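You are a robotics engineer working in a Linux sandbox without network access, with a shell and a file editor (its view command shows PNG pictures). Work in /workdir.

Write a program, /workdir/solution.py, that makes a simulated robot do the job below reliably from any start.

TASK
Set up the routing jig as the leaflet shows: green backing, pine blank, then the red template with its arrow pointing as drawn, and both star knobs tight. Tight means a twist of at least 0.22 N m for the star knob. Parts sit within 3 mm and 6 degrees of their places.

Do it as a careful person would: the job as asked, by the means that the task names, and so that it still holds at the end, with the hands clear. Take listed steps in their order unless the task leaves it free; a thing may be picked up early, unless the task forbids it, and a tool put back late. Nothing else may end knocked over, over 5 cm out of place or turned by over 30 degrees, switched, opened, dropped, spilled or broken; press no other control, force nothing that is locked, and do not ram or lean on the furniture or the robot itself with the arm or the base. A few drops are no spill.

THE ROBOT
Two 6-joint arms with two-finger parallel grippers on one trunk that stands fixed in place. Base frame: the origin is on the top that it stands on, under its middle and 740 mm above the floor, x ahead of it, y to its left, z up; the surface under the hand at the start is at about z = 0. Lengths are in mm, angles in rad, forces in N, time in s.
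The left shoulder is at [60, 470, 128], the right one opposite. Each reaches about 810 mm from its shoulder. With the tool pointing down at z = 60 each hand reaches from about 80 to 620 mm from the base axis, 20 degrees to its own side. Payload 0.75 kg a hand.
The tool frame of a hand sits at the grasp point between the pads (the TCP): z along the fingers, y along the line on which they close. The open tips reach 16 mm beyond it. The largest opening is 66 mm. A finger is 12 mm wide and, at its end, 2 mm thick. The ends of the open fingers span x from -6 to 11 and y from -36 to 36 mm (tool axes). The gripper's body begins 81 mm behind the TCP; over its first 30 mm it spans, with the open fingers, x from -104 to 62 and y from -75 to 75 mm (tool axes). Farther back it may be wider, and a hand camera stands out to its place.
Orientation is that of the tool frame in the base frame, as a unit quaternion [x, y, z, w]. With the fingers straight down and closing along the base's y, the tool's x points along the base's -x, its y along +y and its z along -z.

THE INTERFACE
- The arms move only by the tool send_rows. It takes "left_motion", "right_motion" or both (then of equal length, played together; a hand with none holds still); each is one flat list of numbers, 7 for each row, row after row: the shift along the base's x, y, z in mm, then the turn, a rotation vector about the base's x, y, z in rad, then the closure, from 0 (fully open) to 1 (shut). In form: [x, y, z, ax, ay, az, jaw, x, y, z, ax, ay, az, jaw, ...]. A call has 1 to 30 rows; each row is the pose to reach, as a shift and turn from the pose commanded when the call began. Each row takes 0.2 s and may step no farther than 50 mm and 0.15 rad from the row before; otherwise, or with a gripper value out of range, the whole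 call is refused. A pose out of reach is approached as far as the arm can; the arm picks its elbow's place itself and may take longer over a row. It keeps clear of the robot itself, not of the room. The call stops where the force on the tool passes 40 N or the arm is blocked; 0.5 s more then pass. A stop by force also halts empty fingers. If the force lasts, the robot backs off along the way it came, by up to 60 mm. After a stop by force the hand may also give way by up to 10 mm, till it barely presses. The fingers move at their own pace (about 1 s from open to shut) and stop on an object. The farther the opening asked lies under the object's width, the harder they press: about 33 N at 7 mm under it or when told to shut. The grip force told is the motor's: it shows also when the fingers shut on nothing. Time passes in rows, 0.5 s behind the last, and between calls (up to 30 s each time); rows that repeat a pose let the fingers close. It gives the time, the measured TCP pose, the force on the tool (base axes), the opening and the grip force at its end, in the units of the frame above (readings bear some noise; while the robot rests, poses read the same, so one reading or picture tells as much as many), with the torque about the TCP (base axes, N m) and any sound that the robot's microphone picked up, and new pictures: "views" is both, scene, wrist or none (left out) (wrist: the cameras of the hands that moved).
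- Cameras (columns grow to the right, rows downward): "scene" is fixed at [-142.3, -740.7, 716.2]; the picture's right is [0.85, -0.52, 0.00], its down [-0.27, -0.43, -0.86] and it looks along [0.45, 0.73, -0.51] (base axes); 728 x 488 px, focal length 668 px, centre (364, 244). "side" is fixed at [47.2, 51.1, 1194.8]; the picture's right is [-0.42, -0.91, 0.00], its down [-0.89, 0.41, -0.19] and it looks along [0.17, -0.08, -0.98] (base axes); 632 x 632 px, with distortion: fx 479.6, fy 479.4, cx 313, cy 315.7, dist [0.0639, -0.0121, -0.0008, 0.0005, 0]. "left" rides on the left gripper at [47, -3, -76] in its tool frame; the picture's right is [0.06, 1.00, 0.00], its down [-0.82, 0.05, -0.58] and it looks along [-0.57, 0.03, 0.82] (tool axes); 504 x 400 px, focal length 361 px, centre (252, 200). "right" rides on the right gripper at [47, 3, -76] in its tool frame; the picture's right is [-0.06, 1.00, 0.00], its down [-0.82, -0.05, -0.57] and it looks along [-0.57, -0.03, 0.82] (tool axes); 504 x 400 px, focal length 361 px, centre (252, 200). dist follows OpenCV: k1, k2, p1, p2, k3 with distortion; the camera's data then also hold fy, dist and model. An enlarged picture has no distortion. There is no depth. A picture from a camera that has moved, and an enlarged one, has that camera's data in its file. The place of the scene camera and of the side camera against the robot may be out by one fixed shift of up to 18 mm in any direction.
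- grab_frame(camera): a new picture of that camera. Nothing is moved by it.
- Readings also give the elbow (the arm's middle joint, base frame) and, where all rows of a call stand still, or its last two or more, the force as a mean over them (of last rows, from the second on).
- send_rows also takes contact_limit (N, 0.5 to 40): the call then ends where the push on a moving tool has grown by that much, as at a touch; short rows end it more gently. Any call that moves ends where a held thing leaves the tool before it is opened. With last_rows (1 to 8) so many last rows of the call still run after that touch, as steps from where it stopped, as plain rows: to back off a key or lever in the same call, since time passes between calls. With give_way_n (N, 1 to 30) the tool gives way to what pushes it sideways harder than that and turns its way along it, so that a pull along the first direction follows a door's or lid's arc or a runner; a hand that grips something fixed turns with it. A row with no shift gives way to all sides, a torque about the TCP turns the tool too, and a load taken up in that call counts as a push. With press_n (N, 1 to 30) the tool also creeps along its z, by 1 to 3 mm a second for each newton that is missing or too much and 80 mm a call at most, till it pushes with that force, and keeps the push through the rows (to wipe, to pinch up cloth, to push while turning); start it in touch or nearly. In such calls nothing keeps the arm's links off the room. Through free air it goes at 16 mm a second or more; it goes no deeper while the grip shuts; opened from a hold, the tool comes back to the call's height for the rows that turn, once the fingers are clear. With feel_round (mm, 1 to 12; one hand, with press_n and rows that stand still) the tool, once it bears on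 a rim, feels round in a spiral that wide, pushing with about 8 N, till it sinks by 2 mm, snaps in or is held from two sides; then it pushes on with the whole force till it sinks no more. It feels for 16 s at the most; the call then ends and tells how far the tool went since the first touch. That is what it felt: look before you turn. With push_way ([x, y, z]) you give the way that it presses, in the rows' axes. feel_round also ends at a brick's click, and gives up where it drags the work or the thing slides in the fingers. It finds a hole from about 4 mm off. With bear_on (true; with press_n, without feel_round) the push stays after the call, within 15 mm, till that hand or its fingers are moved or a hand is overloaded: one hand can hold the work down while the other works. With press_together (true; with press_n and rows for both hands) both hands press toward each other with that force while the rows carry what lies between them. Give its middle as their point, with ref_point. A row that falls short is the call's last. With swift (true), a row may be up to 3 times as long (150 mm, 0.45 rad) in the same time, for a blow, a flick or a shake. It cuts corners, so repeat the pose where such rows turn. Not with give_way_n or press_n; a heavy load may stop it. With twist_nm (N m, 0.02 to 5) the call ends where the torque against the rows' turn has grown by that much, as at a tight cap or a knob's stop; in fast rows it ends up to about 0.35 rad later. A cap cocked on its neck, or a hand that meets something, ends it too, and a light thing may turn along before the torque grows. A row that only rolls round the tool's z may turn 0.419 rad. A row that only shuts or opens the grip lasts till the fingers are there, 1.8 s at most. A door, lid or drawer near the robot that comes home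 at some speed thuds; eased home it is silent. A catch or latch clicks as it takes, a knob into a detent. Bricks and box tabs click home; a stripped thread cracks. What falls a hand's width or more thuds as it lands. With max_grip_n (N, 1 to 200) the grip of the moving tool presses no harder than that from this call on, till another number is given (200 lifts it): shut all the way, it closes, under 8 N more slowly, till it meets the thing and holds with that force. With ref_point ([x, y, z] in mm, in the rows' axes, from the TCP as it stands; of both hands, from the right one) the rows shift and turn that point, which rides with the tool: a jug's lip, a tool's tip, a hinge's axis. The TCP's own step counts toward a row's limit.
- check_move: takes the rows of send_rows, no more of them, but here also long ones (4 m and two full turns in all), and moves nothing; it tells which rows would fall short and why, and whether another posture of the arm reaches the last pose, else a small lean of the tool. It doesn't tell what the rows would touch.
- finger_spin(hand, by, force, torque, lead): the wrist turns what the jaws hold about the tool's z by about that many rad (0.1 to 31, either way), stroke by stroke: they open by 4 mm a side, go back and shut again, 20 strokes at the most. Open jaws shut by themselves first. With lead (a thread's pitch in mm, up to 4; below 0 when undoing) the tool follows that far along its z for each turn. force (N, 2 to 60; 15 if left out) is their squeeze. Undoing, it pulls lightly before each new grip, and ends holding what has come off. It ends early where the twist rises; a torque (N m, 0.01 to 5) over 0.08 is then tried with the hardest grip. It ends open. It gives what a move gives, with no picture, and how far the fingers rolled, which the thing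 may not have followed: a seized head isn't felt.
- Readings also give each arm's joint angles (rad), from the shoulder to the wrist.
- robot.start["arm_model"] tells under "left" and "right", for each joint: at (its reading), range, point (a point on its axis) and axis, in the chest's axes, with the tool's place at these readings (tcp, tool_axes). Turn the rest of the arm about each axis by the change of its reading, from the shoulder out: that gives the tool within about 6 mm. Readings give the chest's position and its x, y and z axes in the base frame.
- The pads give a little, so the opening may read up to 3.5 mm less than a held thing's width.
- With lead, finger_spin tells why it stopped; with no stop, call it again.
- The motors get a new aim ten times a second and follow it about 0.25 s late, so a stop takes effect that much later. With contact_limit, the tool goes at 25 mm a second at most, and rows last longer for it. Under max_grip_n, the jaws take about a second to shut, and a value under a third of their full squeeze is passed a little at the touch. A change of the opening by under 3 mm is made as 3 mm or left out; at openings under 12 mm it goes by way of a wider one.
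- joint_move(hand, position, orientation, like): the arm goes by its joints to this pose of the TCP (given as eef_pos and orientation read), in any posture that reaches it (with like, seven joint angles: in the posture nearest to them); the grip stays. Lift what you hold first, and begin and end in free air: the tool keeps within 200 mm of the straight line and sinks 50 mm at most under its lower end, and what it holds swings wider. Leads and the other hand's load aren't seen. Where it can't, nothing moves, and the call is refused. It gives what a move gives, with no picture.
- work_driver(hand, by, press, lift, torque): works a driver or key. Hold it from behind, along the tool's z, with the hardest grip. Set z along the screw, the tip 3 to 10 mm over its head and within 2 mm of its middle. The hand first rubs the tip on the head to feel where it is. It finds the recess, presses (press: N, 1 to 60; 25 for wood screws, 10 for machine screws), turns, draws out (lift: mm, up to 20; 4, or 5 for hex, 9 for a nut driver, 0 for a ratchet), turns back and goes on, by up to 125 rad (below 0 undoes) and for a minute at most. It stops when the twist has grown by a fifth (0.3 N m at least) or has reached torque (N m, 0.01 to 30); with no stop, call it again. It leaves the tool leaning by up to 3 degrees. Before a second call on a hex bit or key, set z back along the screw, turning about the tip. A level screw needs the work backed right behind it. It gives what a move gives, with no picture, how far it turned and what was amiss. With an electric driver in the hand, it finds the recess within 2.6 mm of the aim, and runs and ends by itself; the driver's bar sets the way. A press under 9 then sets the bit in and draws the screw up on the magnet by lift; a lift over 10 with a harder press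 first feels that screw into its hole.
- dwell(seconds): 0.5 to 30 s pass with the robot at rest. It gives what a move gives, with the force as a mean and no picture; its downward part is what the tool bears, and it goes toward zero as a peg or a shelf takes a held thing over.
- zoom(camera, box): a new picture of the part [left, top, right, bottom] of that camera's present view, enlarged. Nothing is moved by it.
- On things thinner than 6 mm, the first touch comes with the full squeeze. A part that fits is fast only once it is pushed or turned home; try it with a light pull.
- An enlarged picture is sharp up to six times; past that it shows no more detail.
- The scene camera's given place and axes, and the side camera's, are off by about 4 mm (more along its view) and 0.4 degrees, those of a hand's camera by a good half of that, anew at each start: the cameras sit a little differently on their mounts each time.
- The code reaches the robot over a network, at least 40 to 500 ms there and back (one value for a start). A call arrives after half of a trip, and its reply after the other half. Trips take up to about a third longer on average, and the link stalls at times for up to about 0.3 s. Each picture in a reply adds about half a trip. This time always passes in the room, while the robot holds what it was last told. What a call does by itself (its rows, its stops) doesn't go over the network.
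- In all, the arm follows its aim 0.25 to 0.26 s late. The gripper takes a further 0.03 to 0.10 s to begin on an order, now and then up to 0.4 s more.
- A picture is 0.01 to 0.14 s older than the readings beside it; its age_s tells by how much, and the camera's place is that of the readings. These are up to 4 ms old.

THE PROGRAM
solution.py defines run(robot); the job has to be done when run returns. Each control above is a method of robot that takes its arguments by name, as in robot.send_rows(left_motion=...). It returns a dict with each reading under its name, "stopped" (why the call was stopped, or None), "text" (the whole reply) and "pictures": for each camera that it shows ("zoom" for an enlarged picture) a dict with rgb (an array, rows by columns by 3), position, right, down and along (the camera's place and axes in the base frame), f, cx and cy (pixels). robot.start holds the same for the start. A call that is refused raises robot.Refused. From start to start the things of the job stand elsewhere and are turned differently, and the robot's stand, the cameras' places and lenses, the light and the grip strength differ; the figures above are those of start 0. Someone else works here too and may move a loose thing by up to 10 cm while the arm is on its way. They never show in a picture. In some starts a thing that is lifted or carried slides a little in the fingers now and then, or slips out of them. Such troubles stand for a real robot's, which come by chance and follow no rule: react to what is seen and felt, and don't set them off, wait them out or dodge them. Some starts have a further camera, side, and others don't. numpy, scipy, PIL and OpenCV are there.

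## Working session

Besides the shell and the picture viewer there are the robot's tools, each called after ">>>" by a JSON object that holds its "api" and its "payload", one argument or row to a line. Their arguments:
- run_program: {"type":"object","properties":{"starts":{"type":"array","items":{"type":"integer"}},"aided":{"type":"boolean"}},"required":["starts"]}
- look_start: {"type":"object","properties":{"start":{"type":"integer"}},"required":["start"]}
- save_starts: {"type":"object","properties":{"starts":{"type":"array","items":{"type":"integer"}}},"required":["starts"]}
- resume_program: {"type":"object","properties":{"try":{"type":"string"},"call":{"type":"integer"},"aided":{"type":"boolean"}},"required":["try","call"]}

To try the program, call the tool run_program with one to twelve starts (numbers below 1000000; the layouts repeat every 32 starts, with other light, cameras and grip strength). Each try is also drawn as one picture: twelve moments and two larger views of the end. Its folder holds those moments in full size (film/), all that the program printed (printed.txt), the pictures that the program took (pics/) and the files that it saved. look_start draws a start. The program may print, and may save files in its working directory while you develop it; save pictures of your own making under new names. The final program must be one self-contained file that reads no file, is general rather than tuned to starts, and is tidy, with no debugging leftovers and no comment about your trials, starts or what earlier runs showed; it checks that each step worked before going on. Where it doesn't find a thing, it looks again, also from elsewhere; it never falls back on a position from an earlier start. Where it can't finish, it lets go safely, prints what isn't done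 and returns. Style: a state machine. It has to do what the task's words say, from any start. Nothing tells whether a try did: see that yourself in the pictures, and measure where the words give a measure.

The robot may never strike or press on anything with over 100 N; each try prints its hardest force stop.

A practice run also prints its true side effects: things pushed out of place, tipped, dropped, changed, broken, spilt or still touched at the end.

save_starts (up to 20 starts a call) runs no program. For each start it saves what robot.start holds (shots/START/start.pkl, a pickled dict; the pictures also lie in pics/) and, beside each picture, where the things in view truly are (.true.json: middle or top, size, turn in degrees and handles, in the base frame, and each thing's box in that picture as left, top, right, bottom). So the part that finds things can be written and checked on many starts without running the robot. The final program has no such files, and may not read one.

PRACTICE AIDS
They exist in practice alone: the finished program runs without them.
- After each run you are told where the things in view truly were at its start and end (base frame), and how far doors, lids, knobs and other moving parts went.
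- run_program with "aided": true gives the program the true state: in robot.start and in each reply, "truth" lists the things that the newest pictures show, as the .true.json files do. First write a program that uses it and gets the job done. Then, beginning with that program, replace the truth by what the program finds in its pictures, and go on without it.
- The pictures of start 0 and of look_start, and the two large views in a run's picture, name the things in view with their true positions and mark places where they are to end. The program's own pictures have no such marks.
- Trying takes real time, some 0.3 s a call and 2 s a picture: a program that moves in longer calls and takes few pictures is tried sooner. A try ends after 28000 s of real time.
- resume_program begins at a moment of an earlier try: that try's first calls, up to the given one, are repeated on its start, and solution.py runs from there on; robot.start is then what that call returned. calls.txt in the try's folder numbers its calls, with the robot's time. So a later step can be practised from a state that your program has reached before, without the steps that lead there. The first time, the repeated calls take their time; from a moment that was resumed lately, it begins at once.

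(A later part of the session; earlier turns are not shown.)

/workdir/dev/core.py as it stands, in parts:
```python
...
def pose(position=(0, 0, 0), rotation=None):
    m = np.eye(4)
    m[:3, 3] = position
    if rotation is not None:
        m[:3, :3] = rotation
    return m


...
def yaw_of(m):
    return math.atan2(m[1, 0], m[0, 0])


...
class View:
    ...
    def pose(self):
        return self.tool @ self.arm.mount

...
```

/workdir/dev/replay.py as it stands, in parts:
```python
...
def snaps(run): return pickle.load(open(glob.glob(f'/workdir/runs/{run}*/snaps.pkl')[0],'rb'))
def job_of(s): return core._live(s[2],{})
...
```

```bash
cd /workdir; cat src/40_things.py src/55_detect.py; ls; ls tries 2>/dev/null | tail -15
```

```text
# ----------------------------------------------------------------------------
# The things of the job. A thing's frame is at the middle of its top face.
# ----------------------------------------------------------------------------

def rise(value, low, high):
    return np.clip((value - low) / (high - low), 0, 1)


def dull(t):
    return 1 - rise(np.hypot(t[..., 1], t[..., 2]), 0.12, 0.22)


def pale_wood(t):
    return (rise(t[..., 1] + t[..., 2], 0.2, 0.33) * rise(t[..., 2] - t[..., 1], -0.03, 0.04)
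            * (1 - rise(t[..., 2], 0.5, 0.7)))


def dark_wood(t):
    return rise(t[..., 1], 0.13, 0.21) * rise(t[..., 1] - t[..., 2], -0.04, 0.02) * (1 - rise(t[..., 1], 0.45, 0.6))


def red(t):
    return rise(t[..., 1] - t[..., 2], 0.2, 0.45)


def green(t):
    return rise(-t[..., 1], 0.1, 0.22)


def brass(t):
    return rise(t[..., 2] - t[..., 1], 0.14, 0.3) * rise(t[..., 2], 0.3, 0.45) * rise(t[..., 1], -0.15, -0.05)


def white(t):
    return dull(t) * rise(t[..., 0], -0.3, 0.3)


def ivory(t):
    return (1 - rise(np.hypot(t[..., 1], t[..., 2]), 0.2, 0.32)) * rise(t[..., 0], -0.6, 0.1)


def steel(t):
    return dull(t) * (0.6 + 0.4 * rise(np.abs(t[..., 0]), 0.1, 0.4))


def black(t):
    return dull(t) * (1 - rise(t[..., 0], -0.6, 0.1))


LOBE = np.array([(-30, 13.6), (-21, 14.6), (-12, 16.2), (-6, 17.4), (0, 18.0), (6, 17.4), (12, 16.2), (21, 14.6)])
STAR_HEIGHT, HUB_RADIUS = 14.0, 9.0


def star():
    """The outline of a knob's six lobes."""
    corners = np.array([rot_z(rad(turn + angle))[:, 0] * radius for turn in range(0, 360, 60) for angle, radius in LOBE])
    following = np.roll(corners, -1, 0)
    return (corners + following) / 2, unit(np.cross(following - corners, UP))


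def in_knob(points):
    x, y, z = np.moveaxis(points, -1, 0)
    radius = np.where(z > -STAR_HEIGHT, np.interp(np.degrees(np.arctan2(y, x)), *LOBE.T, period=60), HUB_RADIUS)
    return (np.hypot(x, y) < radius) & (-24 < z) & (z < 0)


def block(length, width, low, high, x=0.0, y=0.0):
    """A solid for clearance checks: its frame, its half sizes and whether it is round."""
    return pose([x, y, (low + high) / 2]), np.array([length, width, high - low]) / 2, False


def rod(radius, low, high, x=0.0, y=0.0):
    return pose([x, y, (low + high) / 2]), np.array([radius, radius, (high - low) / 2]), True


def skin(half, is_round, step=14.0):
    """Points along the rims of a solid, at several heights."""
    rim = circle(half[0], count=12)[0] if is_round else rectangle(2 * half[0], 2 * half[1], step)[0]
    return np.vstack([rim + UP * z for z in np.linspace(-half[2], half[2], 2 + int(half[2] / 15))])


class Kind:
    """What one sort of thing looks like and how much room it takes."""

    def __init__(self, name, size, likeness, edges=None, solids=None):
        self.name, self.size, self.likeness = name, np.array(size, float), likeness
        length, width, self.height = size
        self.edges = edges or [Prism(rectangle(length, width), -self.height, 0, 0.6)]
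        self.solids = solids or [block(length, width, -self.height, 0)]
        self.round = self.solids[0][2]
        self.middle = np.array([0, 0, -self.height / 2])
        self.hulls = [apply(frame, skin(half, is_round)) for frame, half, is_round in self.solids]
        self.points = np.vstack(self.hulls)

    def resting(self, turn, place, floor=0.0):
        """The pose, in some attitude, with the middle over a place and the lowest point on a floor."""
        return pose([*(place - (turn @ self.middle)[:2]), floor - (self.points @ turn[2]).min()], turn)


BASE_HEIGHT = 18.0
STUD_HEIGHT = 57.0
PIN_HOLES = [(38.4, 60.0), (38.4, -60.0)]
PEG_HOLES = [(-35.2, 45.0), (-35.2, -45.0)]
STUDS = [(0.0, 79.5), (0.0, -79.5)]
ARROW = [(-52, -7), (20, -7), (20, -18), (54, 0), (20, 18), (20, 7), (-52, 7)]

BASE = Kind("base", (140, 250, 18), pale_wood,
            [Prism(rectangle(140, 250, 6), -18, 0)]
            + [Mark(circle(4.25, *hole, 20), -0.6) for hole in PIN_HOLES]
            + [Mark(circle(6.3, *hole, 24), -0.6) for hole in PEG_HOLES],
            [block(140, 250, -18, 0)] + [rod(3, 0, STUD_HEIGHT, *stud) for stud in STUDS])
FENCE = Kind("fence", (160, 20, 35), steel,
             [Prism(rectangle(160, 20), -24, 0, 0.9)] + [Pin(circle(4, x, 0, 12), -34.5, -25) for x in (60, -60)],
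             [block(160, 20, -24, 0), rod(4, -35, -24, 60), rod(4, -35, -24, -60)])
PEG = Kind("peg", (12, 12, 40), brass,
           [Prism(circle(6), -39, -1), Mark(circle(5), 0, CREASE), Mark(circle(5), -40, CREASE, -1)], [rod(6, -40, 0)])
BACKING = Kind("backing", (150, 56, 12), green)
BLANK = Kind("blank", (150, 56, 19), pale_wood)
TEMPLATE = Kind("template", (192, 54, 8), red,
                [Prism(rectangle(192, 54), -8, 0, 0.6), Mark(polygon(ARROW, 3), 0)]
                + [Mark(circle(3.4, x, 0, 16), -0.3) for _, x in STUDS])
COLLAR = Kind("collar", (22, 22, 10), ivory,
              [Prism(circle(11, count=40), -10, 0), Mark(circle(3.3, count=20), 0), Mark(circle(3.3, count=20), -10, way=-1)],
              [rod(11, -10, 0)])
KNOB = Kind("knob", (36, 32, 24), black,
            [Silhouette(Prism(star(), -STAR_HEIGHT, 0, 1.2), in_knob, rad(50)), Mark(circle(5.03), 0, INLAY),
             Silhouette(Prism(circle(HUB_RADIUS), -24, -STAR_HEIGHT, 0.5), in_knob), Mark(circle(3.1, count=16), -24, way=-1)],
            [rod(18, -STAR_HEIGHT, 0), rod(HUB_RADIUS, -24, -STAR_HEIGHT)])
BOARDS = (BACKING, BLANK, TEMPLATE)
HOLDER = Kind("holder", (180, 94, 20), dark_wood)
LEAFLET = Kind("leaflet", (297, 420, 1), white, [Mark(rectangle(297, 420, 8), 0, OUTLINE)],
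               [block(357, 420, -110, 0, -30)])
REST = Kind("template rest", (124, 50, 12), dark_wood)
FINGERS = Kind("fingers", (10, 70, 70), black, [Lines([
    (np.multiply(a, [1, way, 1]), np.multiply(b, [1, way, 1]), np.multiply(out, [1, way, 1]))
    for way in (1, -1) for a, b, out in (((8.3, 35.2, 16), (18, 53.7, -30), (1, 0, 0)),
                                         ((8.3, 33, 16), (-1.5, 33, 16.2), (0, -1, 0)),
                                         ((-1.5, 33, 16.2), (-10.9, 33, -40), (0, -1, 0)))], 1.2)])


class Solids:
    """A set of boxes and rods, placed in the room."""

    def __init__(self, placed):
        """placed: (pose, solids) pairs."""
        rows = [(inverse(place @ frame), half, is_round) for place, solids in placed
                for frame, half, is_round in solids]
        self.backs, self.halves, self.round = map(np.array, zip(*rows))

    def distance(self, points):
        """From each point to the nearest solid; below 0 inside one."""
        local = np.abs(points @ self.backs[:, :3, :3].transpose(0, 2, 1) + self.backs[:, None, :3, 3])
        local[self.round, :, 0] = np.hypot(local[self.round, :, 0], local[self.round, :, 1])
        local[self.round, :, 1] = -1e3
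        beyond = local - self.halves[:, None]
        outside = np.maximum(beyond, 0)
        return (np.sqrt(np.einsum("ijk,ijk->ij", outside, outside)) + np.minimum(beyond.max(2), 0)).min(0)

    def above_bench(self):
        """The same without the first solid, which is the bench itself."""
        rest = copy.copy(self)
        rest.backs, rest.halves, rest.round = self.backs[1:], self.halves[1:], self.round[1:]
        return rest

    def hide(self, eye, point):
        return self.distance(np.linspace(eye, point, 60)).min() < -1

# ----------------------------------------------------------------------------
# Finding the loose things: guesses from colour, each then tried by its edges.
# ----------------------------------------------------------------------------

RESTING = spread_of(3, 3, 2, 1.5, 1.5, 3)
LEANING = spread_of(4, 4, 6, 6, 6, 4)


def blobs(view, mask, height, least, most):
    """The pixels of each blob whose size, at this height, lies between two areas in square mm."""
    count, labels, stats, middles = cv2.connectedComponentsWithStats((mask & (view.free > 0)).astype(np.uint8))
    for i in range(1, count):
        away = np.linalg.norm(view.at_height(middles[i], height) - view.pose[:3, 3])
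        if away < 650 and least < stats[i, cv2.CC_STAT_AREA] * (away / view.f) ** 2 < most:
            yield np.argwhere(labels == i)[:, ::-1].astype(float)


def lying(kind, middle, heading):
    """The pose of a round thing that lies on its side, its top toward the heading."""
    turn = rot_z(heading) @ rot_y(math.pi / 2)
    return pose(middle - turn @ kind.middle, turn)


def peg_guesses(view, floor):
    for pixels in blobs(view, brass(view.tint(view.rgb)) > 0.5, floor + 15, 70, 900):
        yield pose(view.at_height(pixels.mean(0), floor + 20) + UP * 20), spread_of(2, 2, 1.5, 2, 2, 1)
        ground = view.at_height(pixels, floor + 6)
        way = np.linalg.eigh(np.cov(ground.T))[1][:, -1]
        yield lying(PEG, ground.mean(0), math.atan2(way[1], way[0])), spread_of(1.5, 2, 2, 6, 2, 1)
        yield pose(view.at_height(pixels.mean(0), floor + 20) + UP * 20), spread_of(8, 8, 3, 20, 20, 1)


def knob_guesses(view, floor):
    tint = view.tint(view.rgb)
    for pixels in blobs(view, tint[..., 2] - np.maximum(tint[..., 1], 0) * 0.5 > 0.25, floor + 24, 35, 220):
        for yaw in (0, rad(20), rad(40)):
            yield pose(view.at_height(pixels.mean(0), floor + 24), rot_z(yaw)), spread_of(1.5, 1.5, 1.5, 2, 2, 10)


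def collar_guesses(view, floor):
    tint = view.tint(view.rgb)
    size = int(30 * view.f / view.pose[2, 3]) | 1
    light = cv2.morphologyEx(tint[..., 0].astype(np.float32), cv2.MORPH_TOPHAT, np.ones((size, size)))
    mask = cv2.morphologyEx(((light > 0.3) & (dull(tint) > 0.5)).astype(np.uint8), cv2.MORPH_OPEN, np.ones((3, 3)))
    for pixels in blobs(view, mask > 0, floor + 10, 130, 620):
        yield pose(view.at_height(pixels.mean(0), floor + 10)), spread_of(2.5, 2.5, 1.5, 2, 2, 1)


def fallen_guesses(kind, views, solids, floor):
    """Guesses for a knob or a collar on its face or on its rim: spots that stand out, tried in many attitudes."""
    def value(view):
        tint = view.tint(view.rgb)
        return np.clip(tint[..., 0] * (-1 if kind is KNOB else 1), -0.3, 0.7) * dull(tint)

    side, spots = 0.95 * kind.size[0], []
    for view in views:
        for score, place, _ in best_rectangles(overhead([view], floor + 12, value)[0], side, side, [0.0], 6, 8):
            middle = np.r_[place, floor + 12]
            if score > 0.12 and 8 < solids.distance(middle[None])[0] < 19 and not solids.hide(view.pose[:3, 3], middle):
                spots.append((score, place, view))
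    spots.sort(key=lambda spot: -spot[0])
    apart = [spot for i, spot in enumerate(spots) if all(math.dist(spot[1], other[1]) > 12 for other in spots[:i])]
    attitudes = ((180, 60, 20), (90, 360, 30), (64, 360, 30)) if kind is KNOB else ((90, 180, 30),)
    for _, place, view in apart[:4]:
        fits = [Fit(kind, kind.resting(rot_z(rad(heading)) @ rot_x(rad(lean)), place, floor),
                    spread_of(5, 5, 1.5, 2, 2, 10) if lean == 180 else spread_of(5, 3, 5, 4, 12, 4), [view], tries=60)
                for lean, span, step in attitudes for heading in range(0, span, step)]
        yield max(fits, key=lambda fit: fit.merit).pose, spread_of(2, 2, 2, 3, 3, 3)


def bar_guesses(kind, views, top):
    """Guesses for a long thing whose top is at about this height."""
    def value(view):
        tint = view.tint(view.rgb)
        if kind is FENCE:
            return np.clip(tint[..., 0], -0.4, 0.7) * dull(tint) - 0.3 * (1 - dull(tint))
        return kind.likeness(tint) - 0.3

    image = overhead(views, top, value)[0]
    for _, place, yaw in best_rectangles(image, *kind.size[:2], np.radians(np.arange(0, 180, 4)), 3 + 3 * (kind is FENCE)):
        for turn in (0, math.pi)[:1 + (kind is TEMPLATE)]:
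            yield pose([*place, top], rot_z(yaw + turn))


def guesses(kind, views, solids, floor, fallen):
    """Poses and spreads to try, for a thing that rests on a surface at this height."""
    if kind.round:
        finder = {PEG: peg_guesses, KNOB: knob_guesses, COLLAR: collar_guesses}[kind]
        usual = [guess for view in views for guess in finder(view, floor)]
        return usual + list(fallen_guesses(kind, views, solids, floor) if fallen and kind is not PEG else [])
    if kind is not FENCE:
        return [(place, LEANING if floor else RESTING) for place in bar_guesses(kind, views, floor + kind.height)]
    standing = [(place, spread_of(3, 3, 5, 3, 3, 3)) for place in bar_guesses(kind, views, floor + 39)]
    return standing + [(place @ turn, spread_of(3, 2, 3, 2, 3, 2)) for place in bar_guesses(kind, views, floor + 20)
                       for turn in [pose([0, 12 * way, -10], rot_x(-way * math.pi / 2)) for way in (1, -1)]
                       + [pose([0, 0, -20], rot_x(math.pi))] * fallen]


def facing_views(kind, place, views, solids):
    """The nearest of the views that see a place."""
    middle = apply(place, kind.middle)
    ends = apply(place, kind.middle + np.outer([-0.4, 0, 0.4], [kind.size[0], 0, 0]))
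    good = [view for view in views
            if view.shows(view.project(ends)).any() and not solids.hide(view.pose[:3, 3], middle + UP * 4)]
    return sorted(good, key=lambda view: np.linalg.norm(view.pose[:3, 3] - middle))[:4]


def detect(kind, views, solids, floors, fallen=False):
    """The places where a kind of thing shows in the views, the surest first."""
    tried, fits = [], []
    for place, spread in (guess for floor in floors for guess in guesses(kind, views, solids, floor, fallen)):
        if any(np.array_equal(spread, other_spread) and np.abs(place - other)[:3, 3].max() < 4
               and np.abs(place - other)[:3, :3].max() < 0.15 for other, other_spread in tried):
            continue
        tried.append((place, spread))
        seeing = facing_views(kind, place, views, solids)
        fit = Fit(kind, place, spread, seeing) if seeing else None
        if fit and fit.support > 0.55 and fit.seen > 0.4 and fit.merit > 5:
            if solids.distance(apply(fit.pose, [kind.middle]))[0] > 1:
                fits.append(fit)
    found = []
    for fit in sorted(fits, key=lambda fit: -fit.merit):
        taken = Solids([(other.pose, kind.solids) for other in found]) if found else None
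        if not taken or taken.distance(apply(fit.pose, [kind.middle]))[0] > kind.size[1] / 4:
            found.append(fit)
    return found


def find_leaflet(base, views):
    """The leaflet stands behind the base and leans back; it may stand to either side."""
    fits = [Fit(LEAFLET, base @ pose([155, y, -13.5], rot_y(rad(-60.7))) @ pose([148.5, 0, 0]),
                spread_of(4, 15, 8, 2, 0.5, 1.5), views) for y in range(-120, 121, 30)]
    return max(fits, key=lambda fit: fit.merit)
dev
out.txt
pics
runs
shots
solution.py
src
start0
tmp
```

```bash
cd /workdir; cat dev/b.sh; ls runs/027_start78 | head -30; grep -n "" runs/027_start78/printed.txt | tail -30; cat dev/show.py
```

```text
python3 /workdir/dev/brief.py "$@" | sed 's/ p([0-2]\.[0-9] -\?[0-2]\.[0-9] [0-4]° s\(0\.[7-9].\|1.00\))//g; s/!!out of reach!! RECOVER/OOR/g; s/ !!injected drop!! RECOVER//g; s/!!stopped in row . (\(left\|right\) hand): the held thing left[^!]*!! RECOVER/SLIP/g; s/ near(s0\.\(6.\|5[5-9]\) [0-2]\..)//g; s/ \[[lr][0-9.]*\]//g; s/ SET_DOWN/ set/g; s/ pull\.\.\.\.\.\.\( 0\.[0-6].\)*\.$/ ok/' | grep -v "^ *[0-9]* [a-zA-Z ]*:\( set\)*\( r-\?[0-5]\| r2[0-4]\| ok\| SURVEY\| FINISH\)$" | cut -c1-400
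calls.txt
film
film.png
kept.pkl
log.pkl
out.txt
pics
printed.txt
snaps.pkl
solution.py
1:Stopped: injected drop
2:Stopped: the fingers did not shut on the peg
3:Stopped: the fingers did not shut on the peg
4:Not done: right peg, backing, blank, template, left collar, right collar, left knob, right knob
from lib import *; import core,sys
from core import *
KINDS={k.name:k for k in (BASE,FENCE,PEG,BACKING,BLANK,TEMPLATE,COLLAR,KNOB,HOLDER,LEAFLET)}
class A: pass
def camview(p):
    a=A(); a.chain=A(); a.chain.forward=lambda q:np.eye(4); a.offset=0; a.mount=np.eye(4); a.grey=np.zeros(3)
    v=View(a,p,0); v.raw=p['rgb']; a.grey=v.bench_tint(); return v
def shots(run):
    L=loadlog(run); K=pickle.load(open(glob.glob(f'/workdir/runs/{run}*/kept.pkl')[0],'rb')); out=[]
    for i,l in enumerate(L['log']):
        for h,p in l['r']['pictures'].items():
            out.append((i,l['tag'],p,[(KINDS[n],T) for j,n,T in K if j==i]))
    return out
if __name__=='__main__':
    S=shots(sys.argv[1])
    if len(sys.argv)==2:
        print([(i,t,[k.name for k,_ in f]) for i,t,p,f in S if t!='view']); sys.exit()
    want=[int(a) for a in sys.argv[2].split(',')]; k=float(sys.argv[3]) if len(sys.argv)>3 else 1.5
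    ims=[]
    for i,t,p,f in S:
        if i in want:
            v=camview(p); im=cv2.resize(p['rgb'][...,::-1].copy(),None,fx=k,fy=k,interpolation=cv2.INTER_CUBIC)
            im=draw(v,f,k,im); cv2.putText(im,f'{i} {t}',(5,18),0,.6,(0,255,255),2); ims.append(im)
    n=int(sys.argv[4]) if len(sys.argv)>4 else 2
    while len(ims)%n and len(ims)>n: ims.append(ims[0]*0)
    cv2.imwrite('/workdir/tmp/show.png',np.vstack([np.hstack(ims[i:i+n]) for i in range(0,len(ims),n)]))
```

```bash
cd /workdir; grep -n "STATE\|stock\|near\|plan\|shut" runs/027_start78/out.txt | sed -n '/right peg/,$p' | cut -c1-200 | head -90; cd dev; python3 show.py 027_start78 | tr ')' '\n' | tail -60 | tr '\n' ' '
```

```text
168:STATE APPROACH right peg t 357.3
170:near [-1.25 -0.78  0.03  0.21 -1.59 -0.08] s0.83 n1.00
171:STATE GRASP right peg t 365.7
175:shut 10.9 [-0.37  1.42  0.56 -0.08 -0.09  0.1 ]
179:STATE CARRY right peg t 377.2
183:STATE RECOVER right peg t 378.5
185:STATE SEARCH right peg t 381.4
187:stock peg [(array([ 240.8, -101. ,   23.6]), 89)] [(0.91, 31)]
188:STATE CHOOSE right peg t 399.6
190:plan left 9.33 False [235. -82.  24.] [10.5  0.  -2.5] [410. 510.  40.]
191:STATE APPROACH right peg t 399.6
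193:near [-3.12 -1.26 -1.76 -0.13  0.9   0.16] s0.28 n1.00
194:STATE SEARCH right peg t 414.5
196:stock peg [(array([ 240.7, -100.7,   24. ]), 90)] [(0.94, 34)]
197:STATE CHOOSE right peg t 429.1
199:plan left 9.33 False [235. -82.  24.] [10.5  0.  -2.5] [410. 510.  40.]
200:STATE APPROACH right peg t 429.1
202:near [-2.75 -1.3  -1.37 -0.6   2.1   0.42] s0.25 n1.00
203:STATE SEARCH right peg t 444.1
205:stock peg [(array([ 240.6, -100.7,   22.9]), 89)] [(0.91, 31)]
206:STATE CHOOSE right peg t 458.7
208:plan left 9.33 False [235. -81.  23.] [10.5  0.  -2.5] [410. 510.  40.]
209:STATE APPROACH right peg t 458.7
211:near [-1.88 -1.1  -1.69 -0.65  2.5  -0.18] s0.28 n1.00
212:STATE SEARCH right peg t 473.7
214:stock peg [(array([ 240.8, -100.8,   23.3]), 89)] [(0.88, 30)]
215:STATE CHOOSE right peg t 488.2
217:plan left 9.33 False [235. -82.  24.] [10.5  0.  -2.5] [410. 510.  40.]
218:STATE APPROACH right peg t 488.2
220:near [-1.09 -1.61 -1.25 -0.71  2.52  0.42] s0.31 n1.00
221:STATE SEARCH right peg t 503.1
223:stock peg [(array([ 240.4, -100.5,   23.1]), 89)] [(0.9, 32)]
224:STATE CHOOSE right peg t 517.7
226:plan left 9.33 False [235. -81.  23.] [10.5  0.  -2.5] [410. 510.  40.]
227:STATE APPROACH right peg t 517.7
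229:near [-2.34 -1.27 -0.88 -0.76  1.44  0.36] s0.31 n1.00
230:STATE SEARCH right peg t 532.7
232:stock peg [(array([ 240.9, -100.4,   23.3]), 89)] [(0.89, 31)]
233:STATE CHOOSE right peg t 547.3
235:plan left 9.34 False [235. -81.  24.] [10.5  0.  -2.5] [410. 510.  40.]
236:STATE APPROACH right peg t 547.3
238:near [-2.29 -1.31 -1.53  0.1   0.96  0.09] s0.29 n1.00
239:STATE SEARCH right peg t 562.2
241:stock peg [(array([ 240.7, -100.8,   23.2]), 89)] [(0.88, 31)]
242:STATE CHOOSE right peg t 576.6
244:plan left 9.33 False [235. -82.  23.] [10.5  0.  -2.5] [410. 510.  40.]
245:STATE APPROACH right peg t 576.6
247:near [-4.81 -0.91  0.17 -0.59  1.59  0.36] s0.38 n1.00
248:STATE SEARCH right peg t 591.7
250:stock peg [(array([ 240.5, -100.7,   22.4]), 89)] [(0.9, 31)]
251:STATE CHOOSE right peg t 606.4
253:plan left 9.34 False [235. -81.  23.] [10.5  0.  -2.5] [410. 510.  40.]
254:STATE APPROACH right peg t 606.4
256:near [-3.67 -0.99 -1.31 -0.31  0.43  0.29] s0.32 n1.00
257:STATE SEARCH right peg t 621.3
259:stock peg [(array([ 240.4, -100.5,   23.5]), 89)] [(0.89, 32)]
260:STATE CHOOSE right peg t 636.0
262:plan left 9.33 False [235. -81.  24.] [10.5  0.  -2.5] [410. 510.  40.]
263:STATE APPROACH right peg t 636.0
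265:near [-2.44 -1.25 -1.06 -0.23  1.55  0.32] s0.28 n1.00
266:STATE SEARCH right peg t 651.0
268:stock peg [(array([ 240.6, -100.6,   21.2]), 87)] [(0.91, 34)]
269:STATE CHOOSE right peg t 665.7
271:plan left 9.35 False [235. -81.  22.] [10.5  0.  -2.5] [410. 510.  40.]
272:STATE APPROACH right peg t 665.7
274:near [-2.57 -1.17 -0.98  0.42 -0.03  0.09] s0.36 n1.00
275:STATE SEARCH right peg t 680.2
277:stock peg [(array([ 240.6, -100.9,   25.7]), 91)] [(0.87, 23)]
278:STATE CHOOSE right peg t 694.9
280:plan right 10.16 False [235. -82.  25.] [-7.9  0.   1.4] [190.  90.  40.]
281:STATE APPROACH right peg t 694.9
283:near [ 4.03 -0.4   1.5  -0.11 -0.46  0.11] s0.61 n1.00
284:STATE GRASP right peg t 701.7
288:shut 0.0 [ 0.73 -0.28  0.66 -0.02 -0.19  0.25]
289:STOPPED the fingers did not shut on the peg
290:STATE RECOVER right peg t 707.8
292:STATE CHOOSE right peg t 711.3
294:plan right 10.51 False [235. -80.  21.] [-7.9  0.   1.4] [190.  90.  40.]
295:STATE APPROACH right peg t 711.3
297:near [ 2.89 -0.28  0.03  0.12  0.09  0.16] s0.70 n0.88
298:STATE GRASP right peg t 713.9
302:shut 0.0 [ 1.06 -0.58 -0.61 -0.08 -0.32  0.22]
303:STOPPED the fingers did not shut on the peg
304:STATE RECOVER right peg t 719.8
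306:STATE CHOOSE right peg t 723.6
308:STATE FINISH right peg t 723.6
, (58, 'at', [] , (60, 'at', [] , (63, 'near', ['fence'] , (69, 'at', [] , (71, 'at', [] , (73, 'near', ['fence'] , (82, 'lifted', ['fence'] , (84, 'hover', ['fence'] , (92, 'near', ['fence'] , (100, 'lifted', ['fence'] , (103, 'hover', ['fence'] , (111, 'near', ['fence'] , (120, 'lifted', ['fence'] , (122, 'hover', ['fence'] , (129, 'down', ['fence'] , (133, 'placed', ['fence'] , (135, 'near', ['peg'] , (148, 'lifted', ['peg'] , (150, 'hover', ['peg'] , (155, 'down', ['peg'] , (159, 'placed', ['peg'] , (161, 'at', [] , (163, 'at', ['peg'] , (165, 'near', ['peg'] , (174, 'lifted', ['peg'] , (181, 'at', [] , (183, 'at', [] , (187, 'near', ['peg'] , (190, 'at', [] , (192, 'at', [] , (196, 'near', ['peg'] , (199, 'at', [] , (201, 'at', [] , (205, 'near', ['peg'] , (208, 'at', [] , (210, 'at', [] , (214, 'near', ['peg'] , (217, 'at', [] , (219, 'at', [] , (223, 'near', ['peg'] , (226, 'at', [] , (228, 'at', [] , (232, 'near', ['peg'] , (235, 'at', [] , (237, 'at', [] , (241, 'near', ['peg'] , (244, 'at', [] , (246, 'at', [] , (250, 'near', ['peg'] , (253, 'at', [] , (255, 'at', [] , (259, 'near', ['peg'] , (262, 'at', [] , (264, 'at', [] , (268, 'near', ['peg'] , (271, 'at', [] , (273, 'at', [] , (275, 'near', ['peg'] , (283, 'near', ['peg'] ] 
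```

```bash
cd /workdir/dev; python3 show.py 027_start78 181,183,187,275 1.3 2; tail -25 ../runs/027_start78/out.txt | cut -c1-300
```

```text
   call 276
align 1 [-0.01  0.38 -0.44] 0.39 [ 1.  2. -1.]
align 1 [ 0.48 -0.95 -0.44] 1.03 [-1. -2. -2.]
shut 0.0 [ 0.73 -0.28  0.66 -0.02 -0.19  0.25]
STOPPED the fingers did not shut on the peg
STATE RECOVER right peg t 707.8
   call 280
STATE CHOOSE right peg t 711.3
   call 282
plan right 10.51 False [235. -80.  21.] [-7.9  0.   1.4] [190.  90.  40.]
STATE APPROACH right peg t 711.3
   call 282
near [ 2.89 -0.28  0.03  0.12  0.09  0.16] s0.70 n0.88
STATE GRASP right peg t 713.9
   call 284
align 1 [ 1.22  0.59 -0.97] 1.32 [2. 4. 0.]
align 1 [ 0.85 -0.37  0.82] 0.9 [ 1.  1. -0.]
shut 0.0 [ 1.06 -0.58 -0.61 -0.08 -0.32  0.22]
STOPPED the fingers did not shut on the peg
STATE RECOVER right peg t 719.8
   call 288
STATE CHOOSE right peg t 723.6
   call 290
STATE FINISH right peg t 723.6
   call 290
```

View /workdir/tmp/show.png

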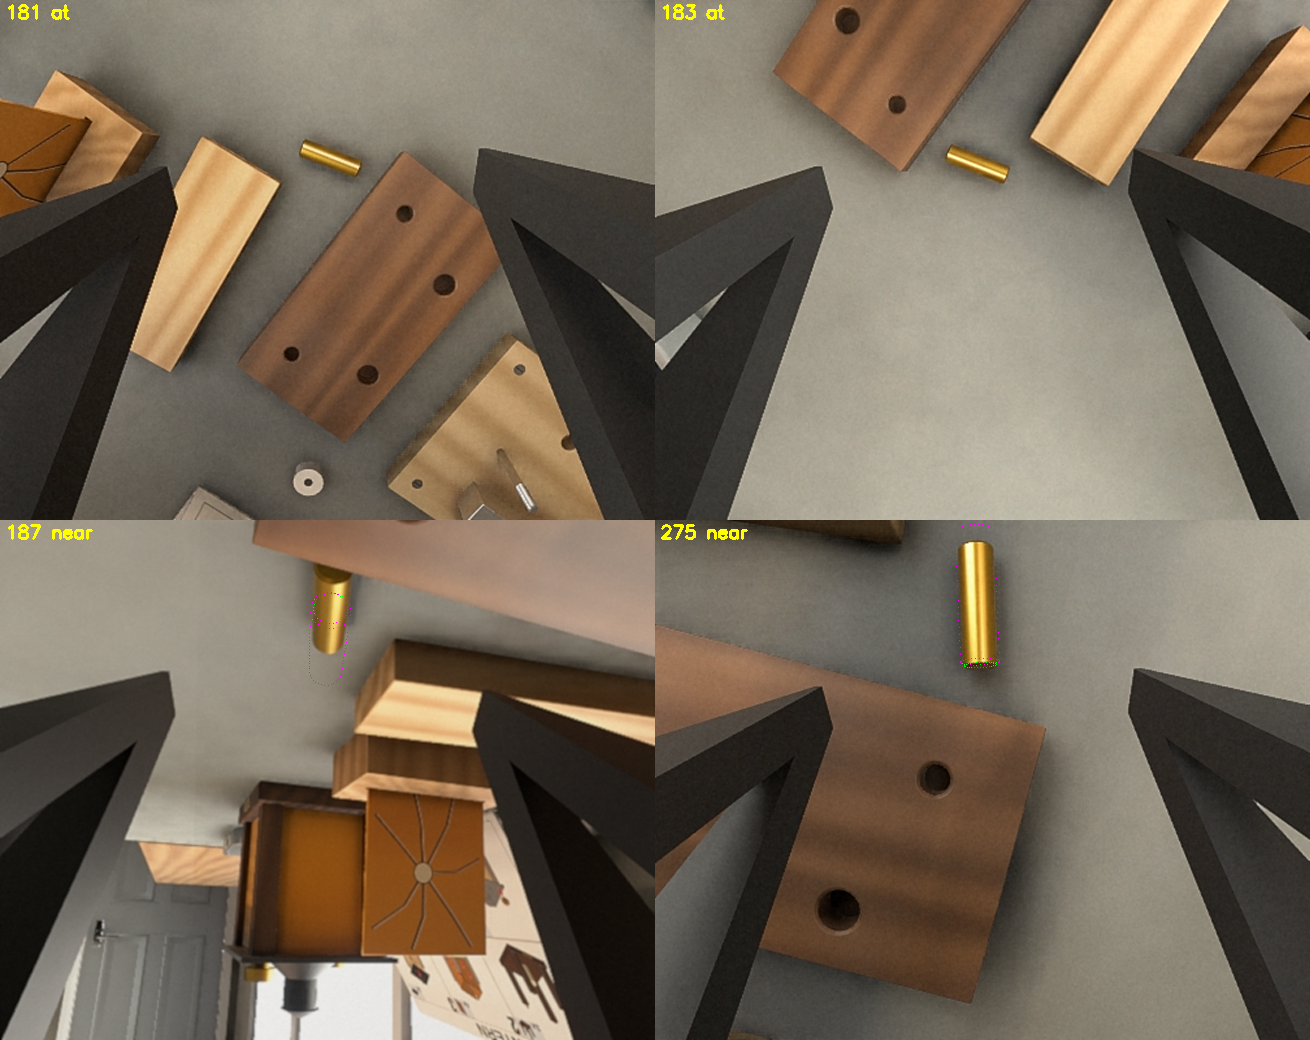

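```bash
cd /workdir/dev; cat an53.py; cat replay.py; python3 show.py 027_start86 | tr ')' '\n' | tail -50 | tr '\n' ' '; grep -n "calib\|stock\|STATE SEARCH" ../runs/027_start86/out.txt | cut -c1-200 | head -30
```

```text
from replay import *; import time,sys
run=sys.argv[1]; L=loadlog(run); S=snaps(run)
SS=[i for i,s in enumerate(S) if s[1]=='SEARCH']; print([(S[i][0],S[i][2]['step']['name']) for i in SS])
for k in map(int,sys.argv[2].split(',')):
    s=S[SS[k]]; job=job_of(s); base=S[0][0]; a,b=s[0]-base,S[SS[k]+1][0]-base
    idx=[i for i in range(a,b) if L['log'][i]['name']=='grab_frame']; 
    kind=job.missing.kind if job.missing else job.step.kind
    for ii in (idx[:2],idx[2:]):
        V=[view_at(job,L,i) for i in ii]
        if not V: continue
        t=time.time(); F=detect(kind,V,job.bench.solids(fixed_only=True),FLOORS,True); print(ii,'%.1fs'%(time.time()-t))
        for f in F: print('  ',apply(f.pose,kind.middle),'lean %.0f s%.2f n%.2f m%.0f'%(lean_of(f.pose)*57.3,f.support,f.seen,f.merit))
        if F and len(sys.argv)>3:
            th=Thing(kind,level(kind,F[0].pose)); job.bench.things.append(th); t=time.time()
            p=Planner(job.bench,th,job.step).plan(); print('%.1fs'%(time.time()-t),p and (p.cost,p.arm.side,p.grasp.width,p.target)); job.bench.things.remove(th)
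# restore a Job from a run's snapshots, with recorded pictures as Views
from lib import *
import core, pickle, glob
from core import *
core.note=lambda *a: None; core.keep=lambda *a: None
class R:
    tag=None
    def check_move(s,**k): return {'text':''}
_src=open('/workdir/dev/devrun.py').read()
_src=_src[_src.index('def _live'):_src.index('def snapshot')]
core._R=R(); exec(_src,core.__dict__)
def snaps(run): return pickle.load(open(glob.glob(f'/workdir/runs/{run}*/snaps.pkl')[0],'rb'))
def job_of(s): return core._live(s[2],{})
def view_at(job,L,i):
    l=L['log'][i]; side=l['args']['camera']; arm=getattr(job,side)
    j=i
    while j>=0 and not (L['log'][j]['name']=='send_rows' and side+'_motion' in L['log'][j]['args']): j-=1
    arm.read(L['log'][j]['r'])
    return View(arm,l['r']['pictures'][side],arm.q,arm.width)
, (184, 'at', [] , (186, 'at', [] , (188, 'at', [] , (190, 'at', [] , (193, 'at', [] , (195, 'at', [] , (198, 'at', [] , (200, 'at', [] , (202, 'at', [] , (204, 'at', [] , (206, 'at', [] , (208, 'at', [] , (210, 'at', [] , (213, 'at', [] , (215, 'at', [] , (219, 'at', [] , (221, 'at', [] , (223, 'at', [] , (225, 'at', [] , (228, 'at', [] , (230, 'at', [] , (234, 'at', [] , (237, 'at', [] , (240, 'at', [] , (242, 'at', [] , (245, 'at', [] , (247, 'at', [] , (250, 'at', [] , (254, 'at', [] , (256, 'at', [] , (259, 'at', [] , (261, 'at', [] , (263, 'at', [] , (266, 'at', [] , (269, 'at', [] , (271, 'at', [] , (274, 'at', [] , (276, 'at', [] , (278, 'at', [] , (280, 'at', [] , (282, 'at', [] , (284, 'at', [] , (286, 'at', [] , (289, 'at', [] , (291, 'at', [] , (294, 'at', [] , (296, 'at', [] , (298, 'at', [] , (300, 'at', [] ] 3:stock template [(array([322.6, 377.8,  16.1]), 0)] [(0.99, 317)]
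4:stock backing [(array([284.6, 479.5,   6. ]), 0)] [(0.95, 105)]
5:stock blank [(array([ 363. , -141. ,    9.5]), 0)] [(0.93, 100)]
6:stock fence [(array([173.6, -65.6,  17.5]), 0)] [(0.95, 71)]
7:stock peg [(array([451.5, 220.5,  20. ]), 0), (array([439.9, 160.1,  20. ]), 0)] [(0.9, 100), (0.92, 92)]
8:stock collar [(array([227.5, 195.3,   5. ]), 0), (array([195.4, 117.9,   5. ]), 0)] [(0.88, 73), (0.82, 40)]
9:stock knob [(array([204.9, 265.6,  12. ]), 0), (array([182.3,  55.2,  12. ]), 0)] [(0.83, 91), (0.9, 78)]
10:calib [338.3 193.5] 14 [3.68 7.48 9.75 3.23 2.07 3.33] [5.23 9.35 6.58 2.89 0.63 5.69] [-0.02  0.   -0.    0.06  0.   -0.01] [ 0.01  0.   -0.01 -0.03 -0.   -0.  ]
116:STATE SEARCH right peg t 222.3
118:stock peg [(array([491.9, 252.9,   6.4]), 88)] [(0.94, 37)]
121:STATE SEARCH right peg t 235.8
124:stock template [(array([322.5, 378.2,  15.7]), 0)] [(0.99, 236)]
125:stock backing [(array([284.7, 479.6,   6. ]), 0)] [(0.9, 120)]
126:stock blank [(array([ 363.2, -140.2,    9.5]), 0)] [(0.97, 105)]
127:stock fence [] []
128:stock peg [(array([492.4, 253.5,   5.6]), 91)] [(0.84, 79)]
129:stock collar [(array([227.9, 195.2,   7.5]), 0), (array([196.1, 118.6,   5. ]), 0)] [(0.85, 50), (0.83, 40)]
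130:stock knob [(array([204.8, 265.6,  12. ]), 0), (array([182.6,  55.7,  12. ]), 0)] [(0.85, 58), (0.9, 53)]
133:STATE SEARCH right peg t 297.2
136:stock template [(array([322.3, 378.2,  16.4]), 0)] [(0.99, 290)]
137:stock backing [(array([284.5, 479.6,   6. ]), 0)] [(0.9, 139)]
138:stock blank [(array([ 362.9, -140. ,    9.5]), 0)] [(0.97, 111)]
139:stock fence [] []
140:stock peg [(array([492.5, 253.5,   5.2]), 89)] [(0.84, 79)]
141:stock collar [(array([228.2, 195.4,   5. ]), 0), (array([196. , 118.5,   5. ]), 0)] [(0.92, 69), (0.9, 50)]
142:stock knob [(array([205. , 265.8,  12. ]), 0), (array([182.5,  55.4,  12. ]), 0)] [(0.88, 54), (0.89, 51)]
145:STATE SEARCH right peg t 373.4
151:stock template [(array([322.3, 378.3,  16.5]), 0)] [(0.97, 295)]
152:stock backing [(array([284.6, 479.5,   6. ]), 0)] [(0.91, 125)]
153:stock blank [(array([ 362. , -139.5,    9.5]), 0)] [(0.97, 68)]
```

```bash
cd /workdir/dev; python3 show.py 027_start86 | tr ')' '\n' | grep -n "'at'" | head -4;  python3 - <<'E'
from replay import *
S=snaps('027_start86'); SS=[i for i,s in enumerate(S) if s[1]=='SEARCH']; print([S[i][0] for i in SS])
j=job_of(S[SS[1]]); print(j.calibration.base, yaw_of(j.calibration.base)*57.3)
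for t in j.bench.things: print(t.kind.name,t.middle,round(yaw_of(t.pose)*57.3),t.pose[:3,2])
E
```

```text
20:, (120, 'at', []
21:, (122, 'at', []
22:, (125, 'at', []
23:, (127, 'at', []
[119, 123, 157, 191, 226, 267]
[[  1.    -0.     0.   338.35]
 [  0.     1.     0.   193.55]
 [  0.     0.     1.    18.  ]
 [  0.     0.     0.     1.  ]] 0.16123671131661643
leaflet [575.72 239.78 133.48] 0 [-0.87  0.    0.49]
holder [348.98 -11.86  10.  ] 0 [0. 0. 1.]
template [322.56 377.75  16.14] 1 [0. 0. 1.]
backing [284.6  479.52   6.  ] 156 [0. 0. 1.]
blank [ 363.   -141.02    9.5 ] 12 [0. 0. 1.]
fence [376.75 193.66  24.5 ] -90 [0. 0. 1.]
peg [303.02 238.45  24.  ] 0 [0. 0. 1.]
collar [227.52 195.29   5.  ] 0 [0. 0. 1.]
collar [195.44 117.89   5.  ] 0 [0. 0. 1.]
knob [204.88 265.57  12.  ] -14 [0. 0. 1.]
knob [182.34  55.22  12.  ] 38 [0. 0. 1.]
template rest [322.56 377.75   6.14] 1 [0. 0. 1.]
peg [491.94 252.87   6.39] 101 [-0.22  0.97  0.04]
```

```bash
cd /workdir/dev; python3 show.py 027_start86 120,122 1.3 2; ls ../runs/027_start86/film
```

```text
00_0s.png
01_27s.png
02_63s.png
03_108s.png
04_138s.png
05_174s.png
06_216s.png
07_273s.png
08_350s.png
09_459s.png
10_580s.png
11_711s.png
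```

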